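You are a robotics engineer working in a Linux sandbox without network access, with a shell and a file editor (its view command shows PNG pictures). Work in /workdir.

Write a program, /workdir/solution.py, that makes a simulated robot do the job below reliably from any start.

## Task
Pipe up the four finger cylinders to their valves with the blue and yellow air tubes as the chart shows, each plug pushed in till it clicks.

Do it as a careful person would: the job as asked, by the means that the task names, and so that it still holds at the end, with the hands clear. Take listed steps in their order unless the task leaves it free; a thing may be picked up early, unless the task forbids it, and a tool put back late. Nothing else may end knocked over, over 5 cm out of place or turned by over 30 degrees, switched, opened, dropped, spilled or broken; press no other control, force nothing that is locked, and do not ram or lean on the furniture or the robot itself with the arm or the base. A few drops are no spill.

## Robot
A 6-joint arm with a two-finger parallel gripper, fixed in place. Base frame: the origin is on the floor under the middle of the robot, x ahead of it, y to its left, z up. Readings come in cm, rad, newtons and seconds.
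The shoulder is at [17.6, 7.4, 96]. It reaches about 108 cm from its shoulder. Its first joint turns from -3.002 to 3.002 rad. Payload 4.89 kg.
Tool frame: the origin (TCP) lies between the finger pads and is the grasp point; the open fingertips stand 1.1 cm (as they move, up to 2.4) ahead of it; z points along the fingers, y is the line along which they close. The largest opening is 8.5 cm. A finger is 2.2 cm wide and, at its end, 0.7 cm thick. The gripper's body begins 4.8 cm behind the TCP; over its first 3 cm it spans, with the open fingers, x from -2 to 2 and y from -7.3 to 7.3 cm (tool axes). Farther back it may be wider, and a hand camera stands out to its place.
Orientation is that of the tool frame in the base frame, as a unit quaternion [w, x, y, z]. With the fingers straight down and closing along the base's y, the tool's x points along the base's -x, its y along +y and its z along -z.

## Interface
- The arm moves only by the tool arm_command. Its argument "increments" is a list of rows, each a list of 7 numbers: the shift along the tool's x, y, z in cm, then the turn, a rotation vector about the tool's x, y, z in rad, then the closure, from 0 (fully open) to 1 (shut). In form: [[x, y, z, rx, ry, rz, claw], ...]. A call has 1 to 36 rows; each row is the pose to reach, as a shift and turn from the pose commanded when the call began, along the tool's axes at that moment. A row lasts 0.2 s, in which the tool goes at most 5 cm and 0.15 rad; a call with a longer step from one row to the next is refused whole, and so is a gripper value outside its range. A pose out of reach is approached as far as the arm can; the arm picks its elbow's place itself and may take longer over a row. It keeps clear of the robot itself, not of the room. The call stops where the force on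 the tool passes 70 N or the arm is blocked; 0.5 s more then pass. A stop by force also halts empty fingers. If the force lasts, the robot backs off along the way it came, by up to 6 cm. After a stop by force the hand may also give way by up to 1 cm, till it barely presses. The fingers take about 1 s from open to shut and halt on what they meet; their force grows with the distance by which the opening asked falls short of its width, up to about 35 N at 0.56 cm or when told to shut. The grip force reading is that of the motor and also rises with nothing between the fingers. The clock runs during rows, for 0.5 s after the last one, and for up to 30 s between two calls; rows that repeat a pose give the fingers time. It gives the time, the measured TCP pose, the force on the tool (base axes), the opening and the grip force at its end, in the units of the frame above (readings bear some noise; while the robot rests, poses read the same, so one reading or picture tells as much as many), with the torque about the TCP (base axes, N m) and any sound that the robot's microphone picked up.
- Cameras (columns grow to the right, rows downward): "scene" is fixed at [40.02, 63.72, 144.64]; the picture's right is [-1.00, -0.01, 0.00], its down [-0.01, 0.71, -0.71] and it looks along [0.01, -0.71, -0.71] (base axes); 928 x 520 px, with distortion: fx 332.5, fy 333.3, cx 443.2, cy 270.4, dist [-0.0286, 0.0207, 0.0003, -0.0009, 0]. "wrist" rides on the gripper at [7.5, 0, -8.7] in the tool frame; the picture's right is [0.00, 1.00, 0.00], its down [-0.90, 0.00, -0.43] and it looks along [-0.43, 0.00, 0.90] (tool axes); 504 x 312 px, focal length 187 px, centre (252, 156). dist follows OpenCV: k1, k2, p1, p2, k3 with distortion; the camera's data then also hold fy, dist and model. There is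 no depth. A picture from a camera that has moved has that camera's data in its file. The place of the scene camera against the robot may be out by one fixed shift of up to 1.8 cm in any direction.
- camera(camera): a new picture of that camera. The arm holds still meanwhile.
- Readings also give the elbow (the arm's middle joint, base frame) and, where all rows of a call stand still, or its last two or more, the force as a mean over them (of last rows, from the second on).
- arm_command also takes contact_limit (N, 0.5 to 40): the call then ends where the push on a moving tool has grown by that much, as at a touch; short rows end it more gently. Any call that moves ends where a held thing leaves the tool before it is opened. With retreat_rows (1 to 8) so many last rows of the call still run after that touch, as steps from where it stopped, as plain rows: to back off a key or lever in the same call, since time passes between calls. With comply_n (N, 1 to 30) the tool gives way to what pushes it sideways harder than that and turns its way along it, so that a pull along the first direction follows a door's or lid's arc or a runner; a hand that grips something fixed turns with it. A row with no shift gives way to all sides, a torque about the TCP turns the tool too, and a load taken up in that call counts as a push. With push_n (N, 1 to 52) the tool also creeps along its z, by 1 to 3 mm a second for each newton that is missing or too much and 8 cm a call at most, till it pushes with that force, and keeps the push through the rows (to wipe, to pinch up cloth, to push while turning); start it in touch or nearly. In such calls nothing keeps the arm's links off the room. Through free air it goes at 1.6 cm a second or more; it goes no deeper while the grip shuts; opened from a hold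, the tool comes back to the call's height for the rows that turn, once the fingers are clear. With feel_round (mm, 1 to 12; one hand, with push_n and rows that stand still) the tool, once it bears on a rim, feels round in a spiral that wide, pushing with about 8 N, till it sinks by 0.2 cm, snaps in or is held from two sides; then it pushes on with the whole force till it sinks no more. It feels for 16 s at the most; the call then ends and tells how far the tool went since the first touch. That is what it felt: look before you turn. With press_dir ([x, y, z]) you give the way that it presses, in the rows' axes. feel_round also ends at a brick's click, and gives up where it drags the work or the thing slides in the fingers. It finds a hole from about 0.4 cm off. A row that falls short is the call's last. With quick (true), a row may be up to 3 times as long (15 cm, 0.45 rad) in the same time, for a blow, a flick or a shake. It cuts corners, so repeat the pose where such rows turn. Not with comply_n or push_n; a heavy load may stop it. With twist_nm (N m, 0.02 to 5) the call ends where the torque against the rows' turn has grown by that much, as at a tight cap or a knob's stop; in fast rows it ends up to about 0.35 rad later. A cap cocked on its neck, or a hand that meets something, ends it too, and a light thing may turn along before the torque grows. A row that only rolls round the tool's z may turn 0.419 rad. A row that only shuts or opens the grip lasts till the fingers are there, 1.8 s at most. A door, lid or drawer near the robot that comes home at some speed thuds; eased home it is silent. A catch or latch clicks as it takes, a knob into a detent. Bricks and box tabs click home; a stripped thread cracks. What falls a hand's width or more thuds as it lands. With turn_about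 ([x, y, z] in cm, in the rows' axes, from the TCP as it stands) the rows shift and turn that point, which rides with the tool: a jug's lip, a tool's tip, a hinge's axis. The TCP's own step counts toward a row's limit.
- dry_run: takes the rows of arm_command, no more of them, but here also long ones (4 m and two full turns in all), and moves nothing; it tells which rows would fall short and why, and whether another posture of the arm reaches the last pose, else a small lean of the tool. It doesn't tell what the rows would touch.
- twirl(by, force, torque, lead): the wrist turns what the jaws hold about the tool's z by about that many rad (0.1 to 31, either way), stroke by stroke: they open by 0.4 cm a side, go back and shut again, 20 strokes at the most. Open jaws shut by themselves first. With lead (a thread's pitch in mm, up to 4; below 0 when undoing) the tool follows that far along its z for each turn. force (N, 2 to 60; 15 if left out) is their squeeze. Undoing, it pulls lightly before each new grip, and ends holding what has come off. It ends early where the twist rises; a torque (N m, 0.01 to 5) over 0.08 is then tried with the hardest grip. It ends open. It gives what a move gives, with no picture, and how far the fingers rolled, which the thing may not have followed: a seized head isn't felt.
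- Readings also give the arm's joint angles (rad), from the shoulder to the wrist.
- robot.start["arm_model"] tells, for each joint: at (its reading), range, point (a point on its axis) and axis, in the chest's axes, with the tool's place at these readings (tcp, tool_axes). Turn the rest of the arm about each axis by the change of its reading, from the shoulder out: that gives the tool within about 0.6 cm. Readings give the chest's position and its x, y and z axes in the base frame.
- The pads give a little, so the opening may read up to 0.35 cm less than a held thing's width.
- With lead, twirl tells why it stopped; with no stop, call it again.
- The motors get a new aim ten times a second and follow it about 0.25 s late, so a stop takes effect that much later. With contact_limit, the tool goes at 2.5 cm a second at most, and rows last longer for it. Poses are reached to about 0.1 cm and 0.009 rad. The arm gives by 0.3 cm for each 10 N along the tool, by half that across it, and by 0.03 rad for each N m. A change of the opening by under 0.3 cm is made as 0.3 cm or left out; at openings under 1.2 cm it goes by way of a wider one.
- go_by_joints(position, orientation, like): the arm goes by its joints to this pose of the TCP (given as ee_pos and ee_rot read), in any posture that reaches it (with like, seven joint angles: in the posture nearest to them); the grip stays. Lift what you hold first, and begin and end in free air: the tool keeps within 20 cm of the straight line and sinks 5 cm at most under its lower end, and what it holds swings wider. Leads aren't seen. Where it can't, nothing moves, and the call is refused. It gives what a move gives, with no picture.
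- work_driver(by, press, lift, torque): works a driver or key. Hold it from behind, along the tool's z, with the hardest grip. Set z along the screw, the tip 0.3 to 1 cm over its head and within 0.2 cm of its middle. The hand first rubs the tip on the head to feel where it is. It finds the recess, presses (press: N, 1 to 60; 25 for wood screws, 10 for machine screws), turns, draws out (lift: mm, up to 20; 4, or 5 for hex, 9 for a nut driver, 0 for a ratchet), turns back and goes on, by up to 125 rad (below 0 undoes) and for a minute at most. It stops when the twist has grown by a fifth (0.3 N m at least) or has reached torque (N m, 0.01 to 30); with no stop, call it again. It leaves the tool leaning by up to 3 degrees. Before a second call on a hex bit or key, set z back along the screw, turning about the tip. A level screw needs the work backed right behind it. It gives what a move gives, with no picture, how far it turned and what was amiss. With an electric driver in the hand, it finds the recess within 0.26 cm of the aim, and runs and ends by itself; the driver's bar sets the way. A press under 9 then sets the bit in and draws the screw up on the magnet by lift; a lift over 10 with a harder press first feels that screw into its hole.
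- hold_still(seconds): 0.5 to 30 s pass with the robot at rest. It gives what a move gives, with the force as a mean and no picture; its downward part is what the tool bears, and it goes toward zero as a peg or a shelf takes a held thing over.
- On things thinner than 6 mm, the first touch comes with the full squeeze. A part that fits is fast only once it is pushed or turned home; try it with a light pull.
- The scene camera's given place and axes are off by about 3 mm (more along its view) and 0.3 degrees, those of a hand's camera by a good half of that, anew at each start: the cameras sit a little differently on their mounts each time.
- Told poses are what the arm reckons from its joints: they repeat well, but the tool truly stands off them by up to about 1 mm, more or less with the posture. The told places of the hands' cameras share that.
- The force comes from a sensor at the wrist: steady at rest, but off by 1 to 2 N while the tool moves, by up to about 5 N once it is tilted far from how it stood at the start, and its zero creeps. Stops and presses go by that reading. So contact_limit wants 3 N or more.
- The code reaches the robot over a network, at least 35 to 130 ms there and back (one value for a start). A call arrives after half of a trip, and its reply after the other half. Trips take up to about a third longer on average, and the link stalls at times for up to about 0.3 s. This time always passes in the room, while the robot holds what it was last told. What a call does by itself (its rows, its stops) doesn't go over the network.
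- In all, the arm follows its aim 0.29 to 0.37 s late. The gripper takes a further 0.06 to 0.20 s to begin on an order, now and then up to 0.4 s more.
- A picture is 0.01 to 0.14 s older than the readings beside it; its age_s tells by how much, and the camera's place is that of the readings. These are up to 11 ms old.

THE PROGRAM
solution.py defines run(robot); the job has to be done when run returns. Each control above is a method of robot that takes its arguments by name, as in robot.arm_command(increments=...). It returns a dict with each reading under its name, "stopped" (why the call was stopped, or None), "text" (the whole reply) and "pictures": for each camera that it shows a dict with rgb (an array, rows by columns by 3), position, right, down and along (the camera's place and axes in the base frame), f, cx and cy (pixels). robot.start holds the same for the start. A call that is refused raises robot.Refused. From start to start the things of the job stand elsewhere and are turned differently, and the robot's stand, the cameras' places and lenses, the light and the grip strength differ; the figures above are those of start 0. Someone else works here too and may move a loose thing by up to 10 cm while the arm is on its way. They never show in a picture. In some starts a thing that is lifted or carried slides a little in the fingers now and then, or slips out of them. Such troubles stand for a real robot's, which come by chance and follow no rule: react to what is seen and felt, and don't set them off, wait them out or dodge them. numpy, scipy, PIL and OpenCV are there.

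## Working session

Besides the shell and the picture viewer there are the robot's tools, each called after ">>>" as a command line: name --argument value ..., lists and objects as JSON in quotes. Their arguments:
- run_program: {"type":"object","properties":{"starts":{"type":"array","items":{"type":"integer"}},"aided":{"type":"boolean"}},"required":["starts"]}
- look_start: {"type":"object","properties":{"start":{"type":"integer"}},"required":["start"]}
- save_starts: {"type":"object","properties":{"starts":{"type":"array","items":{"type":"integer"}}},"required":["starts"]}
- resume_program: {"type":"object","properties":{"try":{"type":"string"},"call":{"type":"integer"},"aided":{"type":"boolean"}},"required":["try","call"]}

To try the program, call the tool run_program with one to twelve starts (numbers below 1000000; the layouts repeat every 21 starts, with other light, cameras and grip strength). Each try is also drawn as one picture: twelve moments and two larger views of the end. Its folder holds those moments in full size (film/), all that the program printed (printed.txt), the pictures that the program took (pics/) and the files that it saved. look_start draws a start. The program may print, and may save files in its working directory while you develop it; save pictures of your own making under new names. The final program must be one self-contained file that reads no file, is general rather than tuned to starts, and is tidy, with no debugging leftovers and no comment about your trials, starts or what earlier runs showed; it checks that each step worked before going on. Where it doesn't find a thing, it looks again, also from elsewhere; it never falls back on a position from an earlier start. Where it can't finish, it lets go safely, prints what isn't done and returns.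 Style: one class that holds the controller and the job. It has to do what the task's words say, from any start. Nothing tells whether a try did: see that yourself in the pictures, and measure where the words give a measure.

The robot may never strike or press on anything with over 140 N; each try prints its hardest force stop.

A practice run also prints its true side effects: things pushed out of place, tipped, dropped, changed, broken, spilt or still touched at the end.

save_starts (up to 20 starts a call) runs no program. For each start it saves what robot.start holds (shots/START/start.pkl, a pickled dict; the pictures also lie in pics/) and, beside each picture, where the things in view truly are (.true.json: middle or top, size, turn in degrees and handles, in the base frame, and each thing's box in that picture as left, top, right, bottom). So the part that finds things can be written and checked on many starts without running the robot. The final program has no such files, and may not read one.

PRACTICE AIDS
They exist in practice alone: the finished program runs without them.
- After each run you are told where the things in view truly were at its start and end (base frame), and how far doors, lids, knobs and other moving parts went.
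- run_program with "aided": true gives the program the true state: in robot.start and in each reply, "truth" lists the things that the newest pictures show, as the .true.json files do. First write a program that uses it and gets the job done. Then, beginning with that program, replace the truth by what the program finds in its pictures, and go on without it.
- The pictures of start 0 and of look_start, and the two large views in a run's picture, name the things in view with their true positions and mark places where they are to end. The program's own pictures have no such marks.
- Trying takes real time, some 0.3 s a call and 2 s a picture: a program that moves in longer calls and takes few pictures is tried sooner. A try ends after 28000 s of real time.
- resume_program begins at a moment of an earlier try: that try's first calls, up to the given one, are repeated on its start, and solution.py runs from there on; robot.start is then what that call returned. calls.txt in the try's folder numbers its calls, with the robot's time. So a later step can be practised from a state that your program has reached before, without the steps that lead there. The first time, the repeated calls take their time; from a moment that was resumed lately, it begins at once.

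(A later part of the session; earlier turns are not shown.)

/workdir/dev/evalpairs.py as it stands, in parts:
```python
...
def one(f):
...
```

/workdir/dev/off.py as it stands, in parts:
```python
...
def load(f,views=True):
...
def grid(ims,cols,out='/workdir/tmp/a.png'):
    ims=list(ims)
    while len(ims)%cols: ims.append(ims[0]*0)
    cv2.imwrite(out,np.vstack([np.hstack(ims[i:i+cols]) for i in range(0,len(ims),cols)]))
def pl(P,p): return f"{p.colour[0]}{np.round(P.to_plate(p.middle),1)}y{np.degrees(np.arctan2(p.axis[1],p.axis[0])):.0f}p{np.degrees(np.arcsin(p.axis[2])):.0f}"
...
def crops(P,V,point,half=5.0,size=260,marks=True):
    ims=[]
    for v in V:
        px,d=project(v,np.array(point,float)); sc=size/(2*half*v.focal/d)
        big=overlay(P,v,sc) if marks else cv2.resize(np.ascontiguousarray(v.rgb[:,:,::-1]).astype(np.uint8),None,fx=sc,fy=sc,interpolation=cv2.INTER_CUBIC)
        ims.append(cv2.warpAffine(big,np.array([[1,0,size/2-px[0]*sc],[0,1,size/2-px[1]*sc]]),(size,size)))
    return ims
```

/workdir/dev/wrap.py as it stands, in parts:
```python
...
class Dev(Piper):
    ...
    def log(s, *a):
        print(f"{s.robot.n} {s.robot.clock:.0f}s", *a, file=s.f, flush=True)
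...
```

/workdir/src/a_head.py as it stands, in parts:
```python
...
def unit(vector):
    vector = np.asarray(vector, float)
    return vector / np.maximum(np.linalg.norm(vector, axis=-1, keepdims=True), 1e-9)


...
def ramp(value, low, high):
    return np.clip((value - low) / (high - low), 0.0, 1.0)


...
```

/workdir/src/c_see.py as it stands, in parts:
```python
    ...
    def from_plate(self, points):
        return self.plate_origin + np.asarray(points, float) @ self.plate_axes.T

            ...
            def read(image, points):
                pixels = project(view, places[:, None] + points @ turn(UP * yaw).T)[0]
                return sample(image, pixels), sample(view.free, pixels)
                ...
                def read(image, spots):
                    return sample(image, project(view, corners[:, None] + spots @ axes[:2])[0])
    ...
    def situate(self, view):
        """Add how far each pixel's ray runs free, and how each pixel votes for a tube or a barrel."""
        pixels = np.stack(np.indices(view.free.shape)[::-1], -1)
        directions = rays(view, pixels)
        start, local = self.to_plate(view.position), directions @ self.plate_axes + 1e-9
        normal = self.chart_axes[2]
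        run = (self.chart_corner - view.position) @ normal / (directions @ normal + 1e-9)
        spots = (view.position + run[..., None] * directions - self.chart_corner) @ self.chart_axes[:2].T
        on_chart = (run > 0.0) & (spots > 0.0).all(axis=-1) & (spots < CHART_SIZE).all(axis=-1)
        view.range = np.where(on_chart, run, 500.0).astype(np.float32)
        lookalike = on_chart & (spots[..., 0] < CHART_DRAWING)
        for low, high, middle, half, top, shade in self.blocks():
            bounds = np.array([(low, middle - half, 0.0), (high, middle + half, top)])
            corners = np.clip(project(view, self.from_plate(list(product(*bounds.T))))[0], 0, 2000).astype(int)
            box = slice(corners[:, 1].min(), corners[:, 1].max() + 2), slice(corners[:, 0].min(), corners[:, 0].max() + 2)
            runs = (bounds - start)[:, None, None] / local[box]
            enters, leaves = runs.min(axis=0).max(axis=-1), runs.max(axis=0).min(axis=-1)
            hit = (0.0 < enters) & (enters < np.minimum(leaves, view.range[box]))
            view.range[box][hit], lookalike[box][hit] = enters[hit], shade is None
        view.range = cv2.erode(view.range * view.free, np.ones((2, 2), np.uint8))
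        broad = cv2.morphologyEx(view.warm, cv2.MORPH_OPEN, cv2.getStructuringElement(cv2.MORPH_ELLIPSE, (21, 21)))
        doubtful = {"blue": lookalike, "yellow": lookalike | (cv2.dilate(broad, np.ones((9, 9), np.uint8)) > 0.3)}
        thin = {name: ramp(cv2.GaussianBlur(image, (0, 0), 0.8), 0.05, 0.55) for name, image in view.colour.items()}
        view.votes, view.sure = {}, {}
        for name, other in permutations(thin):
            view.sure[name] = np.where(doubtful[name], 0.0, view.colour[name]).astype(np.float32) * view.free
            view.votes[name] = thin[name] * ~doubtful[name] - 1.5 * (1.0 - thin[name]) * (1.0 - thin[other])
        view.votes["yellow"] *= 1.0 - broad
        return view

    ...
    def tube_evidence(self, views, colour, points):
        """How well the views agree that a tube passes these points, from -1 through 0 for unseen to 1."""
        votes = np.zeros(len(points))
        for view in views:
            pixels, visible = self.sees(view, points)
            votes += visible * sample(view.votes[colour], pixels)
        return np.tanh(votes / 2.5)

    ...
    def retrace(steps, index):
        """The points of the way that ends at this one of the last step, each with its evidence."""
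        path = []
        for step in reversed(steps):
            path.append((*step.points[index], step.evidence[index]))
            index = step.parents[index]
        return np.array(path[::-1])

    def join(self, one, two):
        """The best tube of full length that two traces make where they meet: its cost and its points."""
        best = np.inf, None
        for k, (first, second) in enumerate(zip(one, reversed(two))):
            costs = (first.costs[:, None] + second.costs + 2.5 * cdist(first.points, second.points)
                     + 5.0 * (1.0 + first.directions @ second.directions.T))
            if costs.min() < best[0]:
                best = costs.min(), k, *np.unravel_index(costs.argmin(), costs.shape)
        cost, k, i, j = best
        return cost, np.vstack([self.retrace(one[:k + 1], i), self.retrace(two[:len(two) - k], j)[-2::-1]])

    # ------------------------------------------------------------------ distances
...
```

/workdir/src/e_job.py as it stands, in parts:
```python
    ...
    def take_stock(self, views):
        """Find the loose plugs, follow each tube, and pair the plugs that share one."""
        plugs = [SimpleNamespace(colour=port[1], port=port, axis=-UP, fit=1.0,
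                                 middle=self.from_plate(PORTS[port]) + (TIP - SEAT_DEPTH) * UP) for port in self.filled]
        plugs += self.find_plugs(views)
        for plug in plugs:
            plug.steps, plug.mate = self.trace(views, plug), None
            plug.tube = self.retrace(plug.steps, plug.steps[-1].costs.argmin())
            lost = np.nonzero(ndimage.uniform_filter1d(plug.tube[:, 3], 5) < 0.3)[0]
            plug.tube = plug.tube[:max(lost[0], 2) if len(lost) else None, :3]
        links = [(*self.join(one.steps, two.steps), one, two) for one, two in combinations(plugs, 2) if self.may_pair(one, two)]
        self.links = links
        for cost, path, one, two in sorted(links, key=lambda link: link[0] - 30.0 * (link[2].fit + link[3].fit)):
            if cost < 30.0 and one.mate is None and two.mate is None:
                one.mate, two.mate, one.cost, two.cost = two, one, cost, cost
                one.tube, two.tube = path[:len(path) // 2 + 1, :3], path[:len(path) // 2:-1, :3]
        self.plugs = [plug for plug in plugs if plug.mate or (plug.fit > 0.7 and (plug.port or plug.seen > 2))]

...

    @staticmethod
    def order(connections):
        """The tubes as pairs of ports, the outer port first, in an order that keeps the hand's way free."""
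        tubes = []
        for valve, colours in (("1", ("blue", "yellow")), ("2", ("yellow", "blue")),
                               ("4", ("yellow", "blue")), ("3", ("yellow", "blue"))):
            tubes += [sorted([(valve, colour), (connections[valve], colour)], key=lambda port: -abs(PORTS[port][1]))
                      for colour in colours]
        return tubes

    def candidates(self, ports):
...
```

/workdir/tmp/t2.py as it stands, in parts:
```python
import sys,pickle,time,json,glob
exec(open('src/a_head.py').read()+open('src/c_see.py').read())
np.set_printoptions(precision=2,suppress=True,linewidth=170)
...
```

View /workdir/tmp/a.png

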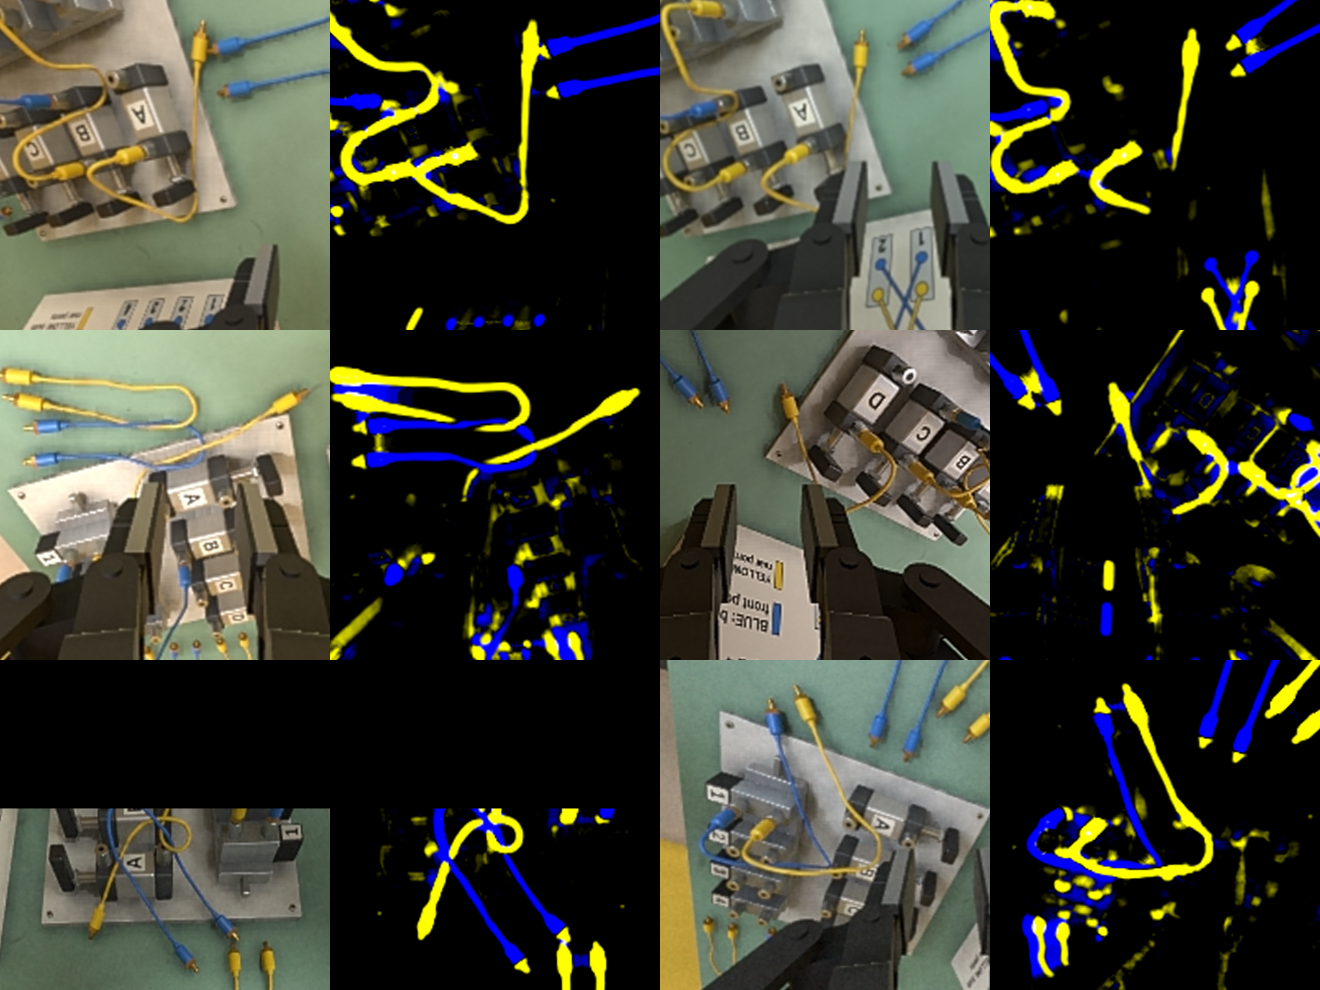

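```bash
cd /workdir; python3 - <<'E'
s=open('src/c_see.py').read()
def rep(a,b):
    global s
    assert s.count(a)==1,(s.count(a),a)
    s=s.replace(a,b)
rep('''        thin = {name: ramp(cv2.GaussianBlur(image, (0, 0), 0.8), 0.05, 0.55) for name, image in view.colour.items()}
''','''        red, green, blue = cv2.GaussianBlur(view.rgb, (0, 0), 0.7).transpose(2, 0, 1) + 0.25 * np.median(view.grey) + 5.0
        tint = np.log((0.7 * red + 0.3 * green) / blue).astype(np.float32)
        thin = {"blue": self.thin_lines(-tint), "yellow": self.thin_lines(tint)}
''')
rep('''    @staticmethod
    def sees(view''','''    @staticmethod
    def thin_lines(image):
        """The crests of the thin lines that stand out from what is round them, from 0 to 1."""
        ground = cv2.medianBlur((255 * ramp(image, -1.25, 1.25)).astype(np.uint8), 25) / 102.0 - 1.25
        opened = cv2.morphologyEx(image, cv2.MORPH_OPEN, cv2.getStructuringElement(cv2.MORPH_ELLIPSE, (13, 13)))
        height = np.maximum(image - np.maximum(opened, ground - 0.05), 0.0).astype(np.float32)
        return ramp(height, 0.06, 0.2) * ramp(height / (cv2.dilate(height, np.ones((5, 5))) + 1e-3), 0.3, 0.85)

    @staticmethod
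    def sees(view''')
rep('''        return cost, np.vstack([self.retrace(one[:k + 1], i), self.retrace(two[:len(two) - k], j)[-2::-1]])
''','''        path = np.vstack([self.retrace(one[:k + 1], i), self.retrace(two[:len(two) - k], j)[-2::-1]])[:, :3]
        doubled = np.triu(cdist(path, path) < 0.55, 3).any(axis=1).sum()
        return cost + 2.0 * max(doubled - 2, 0), path
''')
open('src/c_see.py','w').write(s)
s=open('src/e_job.py').read()
rep("path[:len(path) // 2 + 1, :3], path[:len(path) // 2:-1, :3]","path[:len(path) // 2 + 1], path[:len(path) // 2:-1]")
open('src/e_job.py','w').write(s)
E
export OMP_NUM_THREADS=1 OPENBLAS_NUM_THREADS=1; time python3 dev/evalpairs.py 'runs/010_*/*stock*' 1
```

```text
time 4.178829495059406
T loose 170 [ 3.44  3.59  3.78  4.54  5.57  9.47 16.51 22.95 24.96]
T half 50 [ 7.71  8.24 10.   13.46 16.15 23.33 36.21 37.17 37.24]
T done 99 [ 9.51  9.93 11.35 13.1  15.49 31.78 62.54 71.19 71.38]
F loose 530 [  9.18   9.89  18.55  33.58  44.17  56.39  78.93  91.97 125.43]
F half 189 [ 16.95  25.77  32.29  43.45  57.38  66.82 119.96 148.19 169.25]
start11/d_0236 [(('A', 'yellow'), 'y[-1.1 19.8  0.6]y150p-2', [23])] []
start11/d_0248 [(('A', 'yellow'), 'y[-1.1 19.8  0.6]y150p-2', [24])] []
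start11/d_0264 [(('A', 'yellow'), 'y[-1.1 19.8  0.6]y150p-3', [22, 66])] []
start11/d_0278 [(('A', 'yellow'), 'y[-1.  19.8  0.8]y150p-1', [24, 76])] []
start11/d_0290 [(('A', 'yellow'), 'y[-1.  19.7  0.7]y150p-1', [23, 40, 47])] []
start11/d_0302 [(('A', 'yellow'), None, [37, 67])] ['y[-1.1 19.8  0.7]y150p-3 0.86']
start11/d_0314 [(('A', 'yellow'), 'y[-1.  19.7  0.7]y150p-2', [24, 57, 62])] []
start11/d_0326 [(('A', 'yellow'), 'y[-1.  19.8  0.7]y150p-1', [23, 119])] []
start11/d_0360 [(('A', 'yellow'), None, [37]), (('A', 'blue'), 'b[ 5.1 18.3  1.3]y127p-36', [17])] ['y[-1.  19.7  0.7]y150p-1 0.85']
start11/d_0397 [(('A', 'yellow'), None, [])] []
start11/d_0431 [(('A', 'yellow'), None, [68, 101]), (('4', 'yellow'), 'y[-10.7 -21.4   0.7]y-131p-24', [13, 20, 52])] []
start11/d_0441 [(('A', 'yellow'), None, [90, 123, 169]), (('4', 'yellow'), 'y[-10.6 -21.4   0.8]y-134p-23', [14, 24, 45])] []
start14/d_0128 [(('1', 'yellow'), None, [41, 54, 54])] ['y[ 9.7 18.2  1.4]y53p-39 0.86']
start14/d_0140 [(('1', 'yellow'), None, [49, 52, 54])] ['y[ 9.7 18.2  1.4]y54p-39 0.88']
start14/d_0152 [(('1', 'yellow'), None, [38, 53, 54])] ['y[ 9.7 18.2  1.4]y54p-40 0.88']
start14/d_0164 [(('1', 'yellow'), None, [38, 51, 53])] ['y[ 9.6 18.2  1.7]y54p-34 0.79']
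start14/d_0232 [(('A', 'yellow'), None, [72, 87, 92])] ['y[-4.5 23.3  1.3]y-12p21 0.84']
start14/d_0256 [(('A', 'yellow'), None, [67, 74, 78])] ['y[-4.5 23.3  1.5]y-12p23 0.84']
start14/d_0302 [(('A', 'yellow'), None, [59, 82, 87])] ['y[-4.4 23.3  1.3]y-11p20 0.83']
start2/d_0611 [(('D', 'yellow'), None, [32, 61, 74])] ['y[  9.9 -19.2   0.8]y-131p-19 0.79']
start2/d_0621 [(('D', 'yellow'), None, [32, 69, 77])] ['y[  9.9 -19.2   0.8]y-130p-23 0.75']
WRONG runs/010_start3/d_0121_stock.pkl ('F', np.float64(9.478980831280467), True, False, False, np.float64(0.8737414725767018), np.float64(0.8724010426691048), 'y[-6.7 27.9  0.6]y-117p-1', 'y[12.2 28.1  0.7]y-71p4')
WRONG runs/010_start3/d_0121_stock.pkl ('F', np.float64(9.573239615343688), True, False, False, np.float64(0.8760497832942648), np.float64(0.7729122318100863), 'y[-10.6  29.6   0.6]y-118p-1', 'y[ 8.4 26.2  0.6]y-69p-1')
start9/d_0228 [(('A', 'yellow'), None, [37, 63, 67])] ['y[ 0.  19.8  0.7]y155p-2 0.85']
start9/d_0240 [(('A', 'yellow'), 'y[ 0.  19.7  0.7]y154p-2', [29, 43, 50])] []
start9/d_0250 [(('A', 'yellow'), None, [32, 52, 59])] ['y[ 0.  19.7  0.7]y154p-4 0.79']
start9/d_0262 [(('A', 'yellow'), None, [32, 41, 72])] ['y[ 0.  19.7  0.7]y155p-4 0.83']
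start9/d_0274 [(('A', 'yellow'), None, [36, 49, 59])] ['y[-0.  19.7  0.7]y154p-3 0.84']
start9/d_0288 [(('A', 'yellow'), None, [32, 46, 67])] ['y[ 0.  19.7  0.8]y155p-2 0.82']
start9/d_0300 [(('A', 'yellow'), None, [32, 48, 49])] ['y[ 0.  19.7  0.7]y154p-5 0.79']
real	3m44.076s
user	7m14.063s
sys	0m1.593s
```

```bash
cd /workdir; cat > tmp/r.py <<'E'
import sys; sys.path.insert(0,'dev')
from off import *
ims=[]
for f,port,c,half in (('runs/010_start3/d_0121_stock.pkl',None,(2,35,0),16),('runs/010_start14/d_0140_stock.pkl',('1','yellow'),(0,12,7),14),('runs/010_start14/d_0256_stock.pkl',('A','yellow'),(6,16,4),16),('runs/010_start9/d_0262_stock.pkl',('A','yellow'),(10,14,4),14)):
    P,V,D=load(f)
    for v in V: P.situate(v)
    P.take_stock(V)
    if port:
        l=min([l for l in P.links if l[2].port==port and l[3].fit>.7],key=lambda l:l[0])
        print(f,round(l[0]),np.round(P.tube_evidence(V,'yellow',l[1])*10).astype(int).tolist(), np.round(np.degrees(np.arccos(np.clip((unit(np.diff(l[1],axis=0))[1:]*unit(np.diff(l[1],axis=0))[:-1]).sum(1),-1,1)))).astype(int).tolist())
        l[2].tube=l[1]; l[3].tube=l[1][:0]; P.plugs=[l[2],l[3]]
    else: print([(round(l[0],1),pl(P,l[2]),pl(P,l[3])) for l in P.links if l[0]<20 and l[2].colour=='yellow'])
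    c=P.from_plate(c)
    W=sorted(V,key=lambda v:-P.sees(v,c+np.random.default_rng(0).uniform(-8,8,(200,3))*(1,1,.3))[1].mean())[:2]
    for v in W: ims+=crops(P,[v],c,half,330,False)+crops(P,[v],c,half,330)
grid(ims,4)
E
python3 tmp/r.py
```

```text
[(np.float64(9.7), 'y[-6.7 27.9  0.6]y-117p-1', 'y[-10.6  29.6   0.6]y-118p-1'), (np.float64(18.7), 'y[-6.7 27.9  0.6]y-117p-1', 'y[ 8.4 26.2  0.6]y-69p-1'), (np.float64(9.5), 'y[-6.7 27.9  0.6]y-117p-1', 'y[12.2 28.1  0.7]y-71p4'), (np.float64(9.6), 'y[-10.6  29.6   0.6]y-118p-1', 'y[ 8.4 26.2  0.6]y-69p-1'), (np.float64(11.7), 'y[-10.6  29.6   0.6]y-118p-1', 'y[12.2 28.1  0.7]y-71p4'), (np.float64(9.7), 'y[ 8.4 26.2  0.6]y-69p-1', 'y[12.2 28.1  0.7]y-71p4')]
runs/010_start14/d_0140_stock.pkl 52 [-1, 3, 5, 9, 8, 8, 9, 9, 10, 10, 10, 10, 10, 9, 10, 9, 3, 0, -7, 0, 3, -2, 0, 0, 0, 0, 0, 0, 0, 0, 0, 0, 0, 0, 0, 0, -5, 0, 0, 6, 10, 7, 3, 7, 9] [7, 17, 29, 29, 17, 17, 7, 7, 17, 17, 0, 0, 0, 7, 17, 17, 7, 0, 17, 7, 7, 17, 29, 0, 7, 7, 17, 29, 29, 0, 7, 7, 0, 17, 7, 7, 29, 17, 29, 29, 105, 167, 29]
runs/010_start14/d_0256_stock.pkl 146 [0, -4, 8, 9, 7, 0, -1, -5, 0, -8, -8, -9, -9, -7, -7, -7, -7, -7, -2, -2, -2, -2, -2, -2, -2, 4, 2, 4, 4, 4, 4, 4, 4, 4, 4, 4, 4, 4, 4, 4, 2, 2, 0, 0, 0] [7, 7, 29, 7, 29, 17, 7, 7, 7, 7, 7, 7, 0, 7, 0, 7, 0, 0, 0, 0, 0, 7, 7, 0, 7, 17, 7, 7, 0, 0, 7, 7, 0, 7, 0, 7, 0, 0, 7, 7, 17, 29, 165]
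runs/010_start9/d_0262_stock.pkl 32 [0, -3, 5, 5, 3, 7, 5, 4, 6, 6, 7, 6, 6, -1, 3, 3, 5, 6, 5, 5, 1, 3, 2, 4, 2, 0, 0, 0, 0, 0, 0, 0, 6, 7, 8, 8, 9, 9, 9, 9, 9, 10, 10, 8, 9] [0, 29, 29, 29, 29, 29, 17, 7, 7, 7, 7, 7, 0, 7, 7, 17, 0, 17, 17, 29, 136, 89, 29, 17, 7, 17, 17, 7, 17, 17, 7, 0, 7, 0, 7, 0, 7, 7, 0, 0, 7, 0, 0]
```

View /workdir/tmp/a.png

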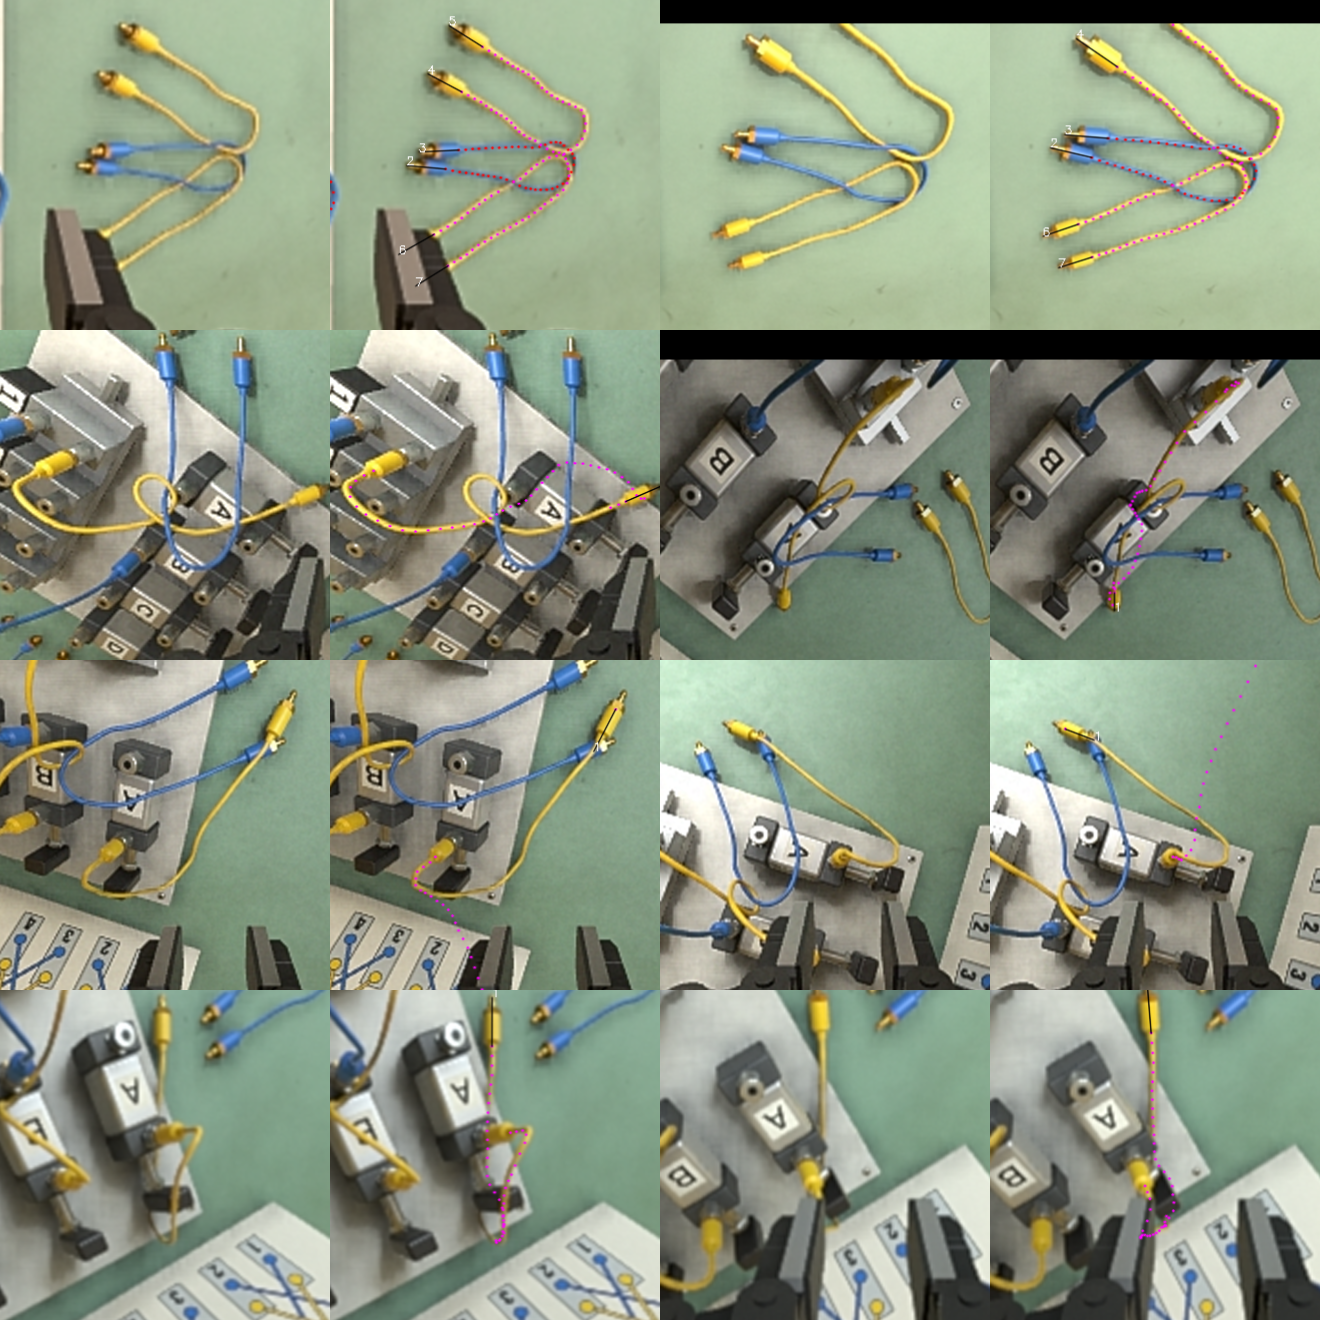

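```bash
cd /workdir; for s in 11 2 3 7 9 14; do echo == $s; grep -e ' hold ' runs/010_start$s/log.txt | sed 's/ None//; s/  */ /g' | cut -c1-130; done | head -90
```

```text
== 11
35 69s hold 1.4 err[ 0.06 -0.09 0. ] tilt 90/90 | fit 0.93 [ 0.08 0.07 -0.24] -9 err[-0.01 0.05 0.21] tilt 81/90
39 83s hold 1.4 err[ 0.07 -0.06 -0.1 ] tilt 0/0 | fit 0.78 [0.06 0.04 0.17] -2 err[ 0.13 -0.11 -0.27] tilt 2/0
69 134s hold 1.4 err[-0.16 0.04 -0. ] tilt 90/87 | fit 0.92 [ 0.21 0.02 -0.36] -15 err[-0.14 0.05 0.42] tilt 74/87
72 149s hold 1.4 err[ 0.02 -0.01 -0.17] tilt 0/3 | fit 0.78 [ 0.01 -0.01 0.13] -2 err[ 0.01 -0.11 -0.24] tilt 2/3
105 240s hold 1.4 | fit 0.92 [ 0.11 0.02 -0.01] -3 
109 260s hold 1.4 | fit 0.86 [ 0.09 -0.05 0.35] -4 
142 335s hold 1.4 | fit 0.92 [ 0.08 -0.05 0.11] -1 
145 348s hold 1.4 | fit 0.83 [-0.02 -0.05 0.43] -1 
176 432s hold 1.4 err[ 0.01 0.03 -0. ] tilt 90/90 | fit 0.89 [ 0.02 -0. 0.25] -0 err[ 0.03 -0.09 -0.22] tilt 90/90
213 506s hold 1.4 err[ 0.03 -0.01 -0. ] tilt 90/90 | fit 0.87 [0. 0.04 0.06] -1 err[-0. -0.06 -0.04] tilt 89/90
217 522s hold 1.4 err[ 0.03 -0.04 -0.02] tilt 0/0 | fit 0.80 [-0.04 -0.02 0.54] -0 err[-0.09 -0.39 -0.41] tilt 1/0
336 780s hold 1.4 err[ 0.02 -0.1 0. ] tilt 90/90 | fit 0.85 [ 0.13 0.05 -0.19] -3 err[-0.03 -0.03 0.22] tilt 87/90
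340 794s hold 1.4 err[ 0.01 -0.04 -0.12] tilt 0/1 | fit 0.79 [-0. -0.02 0.25] -2 err[-0.01 -0.2 -0.31] tilt 2/1
371 853s hold 1.47 err[-0.03 0.08 -0.11] tilt 49/50 | fit 0.88 [ 0.04 -0.01 0.08] -3 err[-0.07 0.11 -0.18] tilt 46/50
375 879s hold 1.47 err[ 0.03 -0.04 -0.16] tilt 0/1 | fit 0.78 [ 0.13 0.05 -0.16] -6 err[-0.12 0.1 -0.14] tilt 7/1
407 940s hold 1.4 | fit 0.91 [ 0.3 -0.03 -0.23] -4 
411 957s hold 1.4 | fit 0.83 [0.01 0.04 0.39] -2 
== 2
36 56s hold 1.4 err[ 0.02 -0.08 -0. ] tilt 90/90 | fit 0.92 [ 0.07 0.04 -0.12] -6 err[-0.02 -0.03 0.13] tilt 84/90
40 70s hold 1.4 err[ 0.01 0.01 -0.13] tilt 0/0 | fit 0.74 [ 0.17 0.01 -0.09] -5 err[-0.03 0.2 -0.18] tilt 6/0
72 126s hold 1.43 err[-0.22 0.06 -0.05] tilt 80/82 | fit 0.92 [ 0.19 0.07 -0.44] -11 err[-0.11 0.06 0.42] tilt 70/82
76 146s hold 1.43 err[ 0.02 0.02 -0.25] tilt 0/2 | fit 0.72 [-0.04 0.03 -0.08] -2 err[ 0.06 0.04 -0.17] tilt 2/2
108 212s hold 1.4 | fit 0.92 [ 0.17 0.08 -0.16] -3 
112 232s hold 1.4 | fit 0.89 [ 0.21 0.01 -0.15] -5 
143 298s hold 1.4 | fit 0.91 [0.14 0.02 0.02] -4 
146 312s hold 1.4 | fit 0.84 [0.07 0.03 0. ] -2 
227 523s hold 1.4 err[ 0.01 0.04 -0. ] tilt 90/90 | fit 0.91 [ 0.2 0.11 -0.07] -13 err[-0.16 -0.04 0.15] tilt 77/90
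267 629s hold 1.4 err[0.01 0.03 0. ] tilt 90/90 | fit 0.93 [ 0.16 0.06 -0.21] -4 err[-0.06 0.06 0.26] tilt 86/90
272 657s hold 1.4 err[-0.03 0.04 -0.01] tilt 0/1 | fit 0.85 [ 0.02 -0.02 0.05] -2 err[-0.05 0.02 -0.06] tilt 2/1
336 886s hold 1.51 err[-0.12 0.02 -0.1 ] tilt 47/48 | fit 0.92 [ 0.23 0.08 -0.45] -13 err[-0.35 0.25 0.3 ] tilt 34/48
339 904s hold 1.51 err[ 0.02 0.02 -0.16] tilt 0/2 | fit 0.82 [-0. 0.03 -0.06] -4 err[-0.03 0.05 -0.12] tilt 4/2
369 984s hold 1.4 err[ 0.04 -0.07 -0. ] tilt 90/90 | fit 0.90 [ 0.03 0.04 -0.1 ] -5 err[-0.01 -0.01 0.08] tilt 85/90
373 998s hold 1.4 err[ 0. 0.01 -0.08] tilt 0/0 | fit 0.64 [ 0.09 -0.02 -0.05] -4 err[ 0.04 0.1 -0.1 ] tilt 4/0
407 1093s hold 1.51 err[-0.16 0.12 -0.23] tilt 65/68 | fit 0.89 [ 0.11 0.07 -0.27] -9 err[-0.08 0.22 0.04] tilt 57/68
410 1114s hold 1.51 err[ 0.07 -0.06 -0.21] tilt 0/3 | fit 0.67 [ 0.14 0.02 -0.35] -8 err[-0.23 0.14 -0.11] tilt 8/3
440 1212s hold 1.4 | fit 0.92 [ 0.28 0. -0.24] -5 
444 1228s hold 1.4 | fit 0.83 [0.03 0.1 0.03] -2 
485 1353s hold 1.4 | fit 0.87 [0.01 0.1 0.06] -1 
488 1368s hold 1.4 | fit 0.77 [0. 0.07 0.07] -1 
518 1466s hold 1.4 err[-0.04 0.2 -0. ] tilt 90/90 | fit 0.93 [ 0.08 0. -0.08] -2 err[-0.04 0.19 0.12] tilt 88/90
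522 1482s hold 1.4 err[-0.06 -0.07 -0.16] tilt 0/0 | fit 0.74 [-0.06 0.15 -0.07] -2 err[-0.2 -0.03 -0.06] tilt 2/0
552 1565s hold 1.4 err[-0.04 -0.04 -0.11] tilt 65/66 | fit 0.82 [ 0.03 0.05 -0.17] -4 err[-0.09 -0.04 0.06] tilt 61/66
555 1578s hold 1.4 err[-0.03 0.06 -0.06] tilt 0/2 | fit 0.88 [ 0.08 0.08 -0.03] -0 err[-0.12 -0.01 -0.11] tilt 1/2
586 1664s hold 1.4 | fit 0.90 [ 0.27 -0.02 -0.31] -6 
590 1678s hold 1.4 | fit 0.70 [-0.07 0.09 0.11] -2 
== 3
35 59s hold 1.41 err[ 0.01 -0.16 -0. ] tilt 90/91 | fit 0.93 [ 0.18 0.01 -0.25] -8 err[-0.02 -0.09 0.3 ] tilt 82/91
39 73s hold 1.41 err[ 0.06 0.03 -0.15] tilt 0/1 | fit 0.79 [ 0.02 -0.05 0.08] -3 err[ 0.02 -0.02 -0.23] tilt 4/1
71 131s hold 1.48 err[-0.03 -0.03 -0.03] tilt 81/82 | fit 0.94 [ 0.17 0.04 -0.12] -6 err[-0.16 0.06 0.12] tilt 74/82
98 185s hold 1.41 err[-0.13 0.11 0. ] tilt 90/90 | fit 0.92 [ 0.21 -0.02 -0.36] -7 err[-0.01 0.02 0.4 ] tilt 83/90
101 201s hold 1.41 err[ 0.03 -0.04 -0.17] tilt 0/0 | fit 0.80 [0.01 0. 0.12] -1 err[ 0.04 -0.11 -0.27] tilt 1/0
133 275s hold 1.41 | fit 0.94 [ 0.08 -0.01 -0.01] -4 
137 293s hold 1.41 | fit 0.84 [-0.05 -0.01 0.26] -4 
== 7
35 67s hold 1.39 err[ 0.1 -0.05 -0. ] tilt 90/90 | fit 0.92 [ 0.23 -0.02 -0.41] -10 err[0.09 0.07 0.46] tilt 80/90
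39 81s hold 1.39 err[ 0.01 -0.02 -0.09] tilt 0/1 | fit 0.74 [ 0.09 0.02 -0.05] -7 err[ 0.01 0.08 -0.13] tilt 7/1
183 510s hold 1.39 err[-0.04 -0.01 0. ] tilt 90/90 | fit 0.91 [ 0.15 -0. -0.04] -5 err[-0.05 -0.09 0.13] tilt 85/90
187 525s hold 1.39 err[ 0.03 -0. 0.07] tilt 0/1 | fit 0.88 [ 0.13 -0. 0.17] -6 err[ 0.04 -0.04 -0.14] tilt 6/1
218 601s hold 1.39 err[ 0.05 -0.06 0.02] tilt 70/72 | fit 0.89 [ 0.46 0.03 -0.49] -7 err[0.08 0.16 0.66] tilt 63/72
221 621s hold 1.39 err[-0.01 -0.02 0.01] tilt 0/2 | fit 0.86 [0.12 0.05 0.27] -0 err[ 0.02 -0.11 -0.28] tilt 0/2
253 727s hold 1.39 | fit 0.89 [ 0.26 0. -0.41] 11 
== 9
35 70s hold 1.4 err[-0.02 -0.1 -0. ] tilt 90/90 | fit 0.94 [ 0.2 0.07 -0.36] -9 err[-0.05 0.06 0.38] tilt 81/90
39 85s hold 1.4 err[-0.03 0.02 -0.15] tilt 0/0 | fit 0.74 [ 0.02 -0.04 0.02] -4 err[-0.07 0.02 -0.17] tilt 4/0
102 227s hold 1.4 err[-0.18 0.11 -0.14] tilt 67/68 | fit 0.93 [ 0.24 -0.03 -0.33] -7 err[-0.17 0.19 0.27] tilt 60/68
105 241s hold 1.4 err[-0.01 -0.15 -0.19] tilt 0/2 | fit 0.77 [ 0.04 -0.02 0.01] -2 err[-0.03 -0.13 -0.23] tilt 2/2
137 311s hold 1.4 | fit 0.93 [ 0.26 0.04 -0.24] -5 
141 329s hold 1.4 | fit 0.89 [ 0.09 -0.06 0.2 ] -6 
171 395s hold 1.4 | fit 0.93 [ 0.22 -0. -0.04] -5 
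174 409s hold 1.4 | fit 0.86 [ 0.01 -0.02 0.21] -1 
205 501s hold 1.4 err[ 0. 0.03 -0. ] tilt 90/90 | fit 0.93 [ 0.25 0.02 -0.29] -7 err[-0.04 0.07 0.38] tilt 83/90
209 517s hold 1.4 err[-0.02 -0.03 -0.06] tilt 0/0 | fit 0.86 [-0.04 -0.01 0.27] -2 err[-0.08 -0.22 -0.23] tilt 2/0
== 14
35 59s hold 1.39 err[-0.01 -0.19 -0.1 ] tilt 90/90 | fit 0.87 [ 0.08 -0.02 -0.09] -6 err[ 0.02 -0.18 0.02] tilt 84/90
39 75s hold 1.39 err[ 0.08 -0.08 -0.13] tilt 0/0 | fit 0.73 [ 0.11 -0.05 -0.16] -6 err[-0.01 0.09 -0.08] tilt 6/0
68 132s hold 1.48 err[-0.03 0.1 -0.07] tilt 73/74 | fit 0.77 [ 0.17 -0.04 -0.34] -5 err[-0.08 -0.01 0.29] tilt 68/74
71 148s hold 1.48 err[ 0.05 -0.02 -0.09] tilt 0/2 | fit 0.73 [ 0.09 0.02 -0.11] -1 err[ 0.06 0.11 -0.06] tilt 1/2
103 217s hold 1.39 | fit 0.92 [ 0.29 0.05 -0.32] -4 
107 234s hold 1.39 | fit 0.85 [ 0.18 -0.04 -0.13] -3 
176 417s hold 1.48 | fit 0.92 [ 0.1 0.01 -0.05] -6 
179 429s hold 1.48 | fit 0.85 [ 0. -0.01 0.08] -1 
209 504s hold 1.39 err[-0.02 -0.07 -0. ] tilt 90/90 | fit 0.87 [ 0.09 0. -0.07] -1 err[-0.03 -0.07 0.11] tilt 89/90
213 520s hold 1.39 err[-0. -0.08 -0.06] tilt 0/1 | fit 0.85 [ 0.06 -0.03 0.11] -4 err[-0.04 -0.09 -0.19] tilt 4/1
```

```bash
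cd /workdir; ls shots/0 shots/0/pics; python3 - <<'E'
import json,glob,numpy as np
for s in range(21):
    T=[]
    for f in glob.glob(f'shots/{s}/**/*.true.json',recursive=True):
        d=json.load(open(f)); d=d if isinstance(d,list) else d.get('things',d)
        for t in d:
            if not any(t['name']==u['name'] and t['centre']==u['centre'] for u in T): T.append(t)
    if s==0: print(sorted({t['name'] for t in T}))
    R=lambda c:np.hypot(c[0]-6,c[1])
    P=sorted([(round(R(t['centre'])),t['name'][0],t['centre'][:2],t.get('yaw')) for t in T if 'plug' in t['name']])
    print(s,len(P),[p for p in P if p[0]>88])
    if s==0: print([(t['name'][0],t['corners']) for t in T if 'air tube' in t['name'] and R(t['centre'])>92])
E
```

```text
shots/0:
pics
start.pkl

shots/0/pics:
000_scene.json
000_scene.png
000_scene.true.json
000_wrist.json
000_wrist.png
000_wrist.true.json
['blue air tube', 'blue tube plug', 'yellow air tube', 'yellow tube plug']
0 10 [(102, 'b', [102.6, -31.6], -25.0), (106, 'b', [106.4, -33.4], -25.0)]
[('b', [[98.9, -49.2, 74.2], [105.3, -35.7, 74.7], [101.5, -33.9, 74.7], [95.5, -47.9, 74.2]])]
1 10 []
2 10 []
3 10 [(91, 'b', [91.7, -29.8], -12.0)]
4 10 [(91, 'b', [89.2, -37.2], -3.0)]
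5 10 []
6 10 []
7 10 [(94, 'b', [93.3, -33.5], -12.0), (98, 'b', [97.4, -34.4], -12.0)]
8 10 [(89, 'b', [84.2, -41.9], 6.0)]
9 10 []
10 10 []
11 10 []
12 10 []
13 10 [(90, 'b', [87.5, -38.0], 2.0)]
14 10 [(89, 'b', [85.7, -39.2], 11.0), (92, 'b', [89.9, -38.5], 11.0)]
15 10 []
16 10 []
17 10 []
18 10 [(89, 'b', [88.6, -33.5], 4.0)]
19 10 [(89, 'b', [80.8, -48.3], 22.0), (93, 'b', [84.7, -48.8], 20.0)]
20 10 [(92, 'b', [88.4, -40.9], -16.0)]
```

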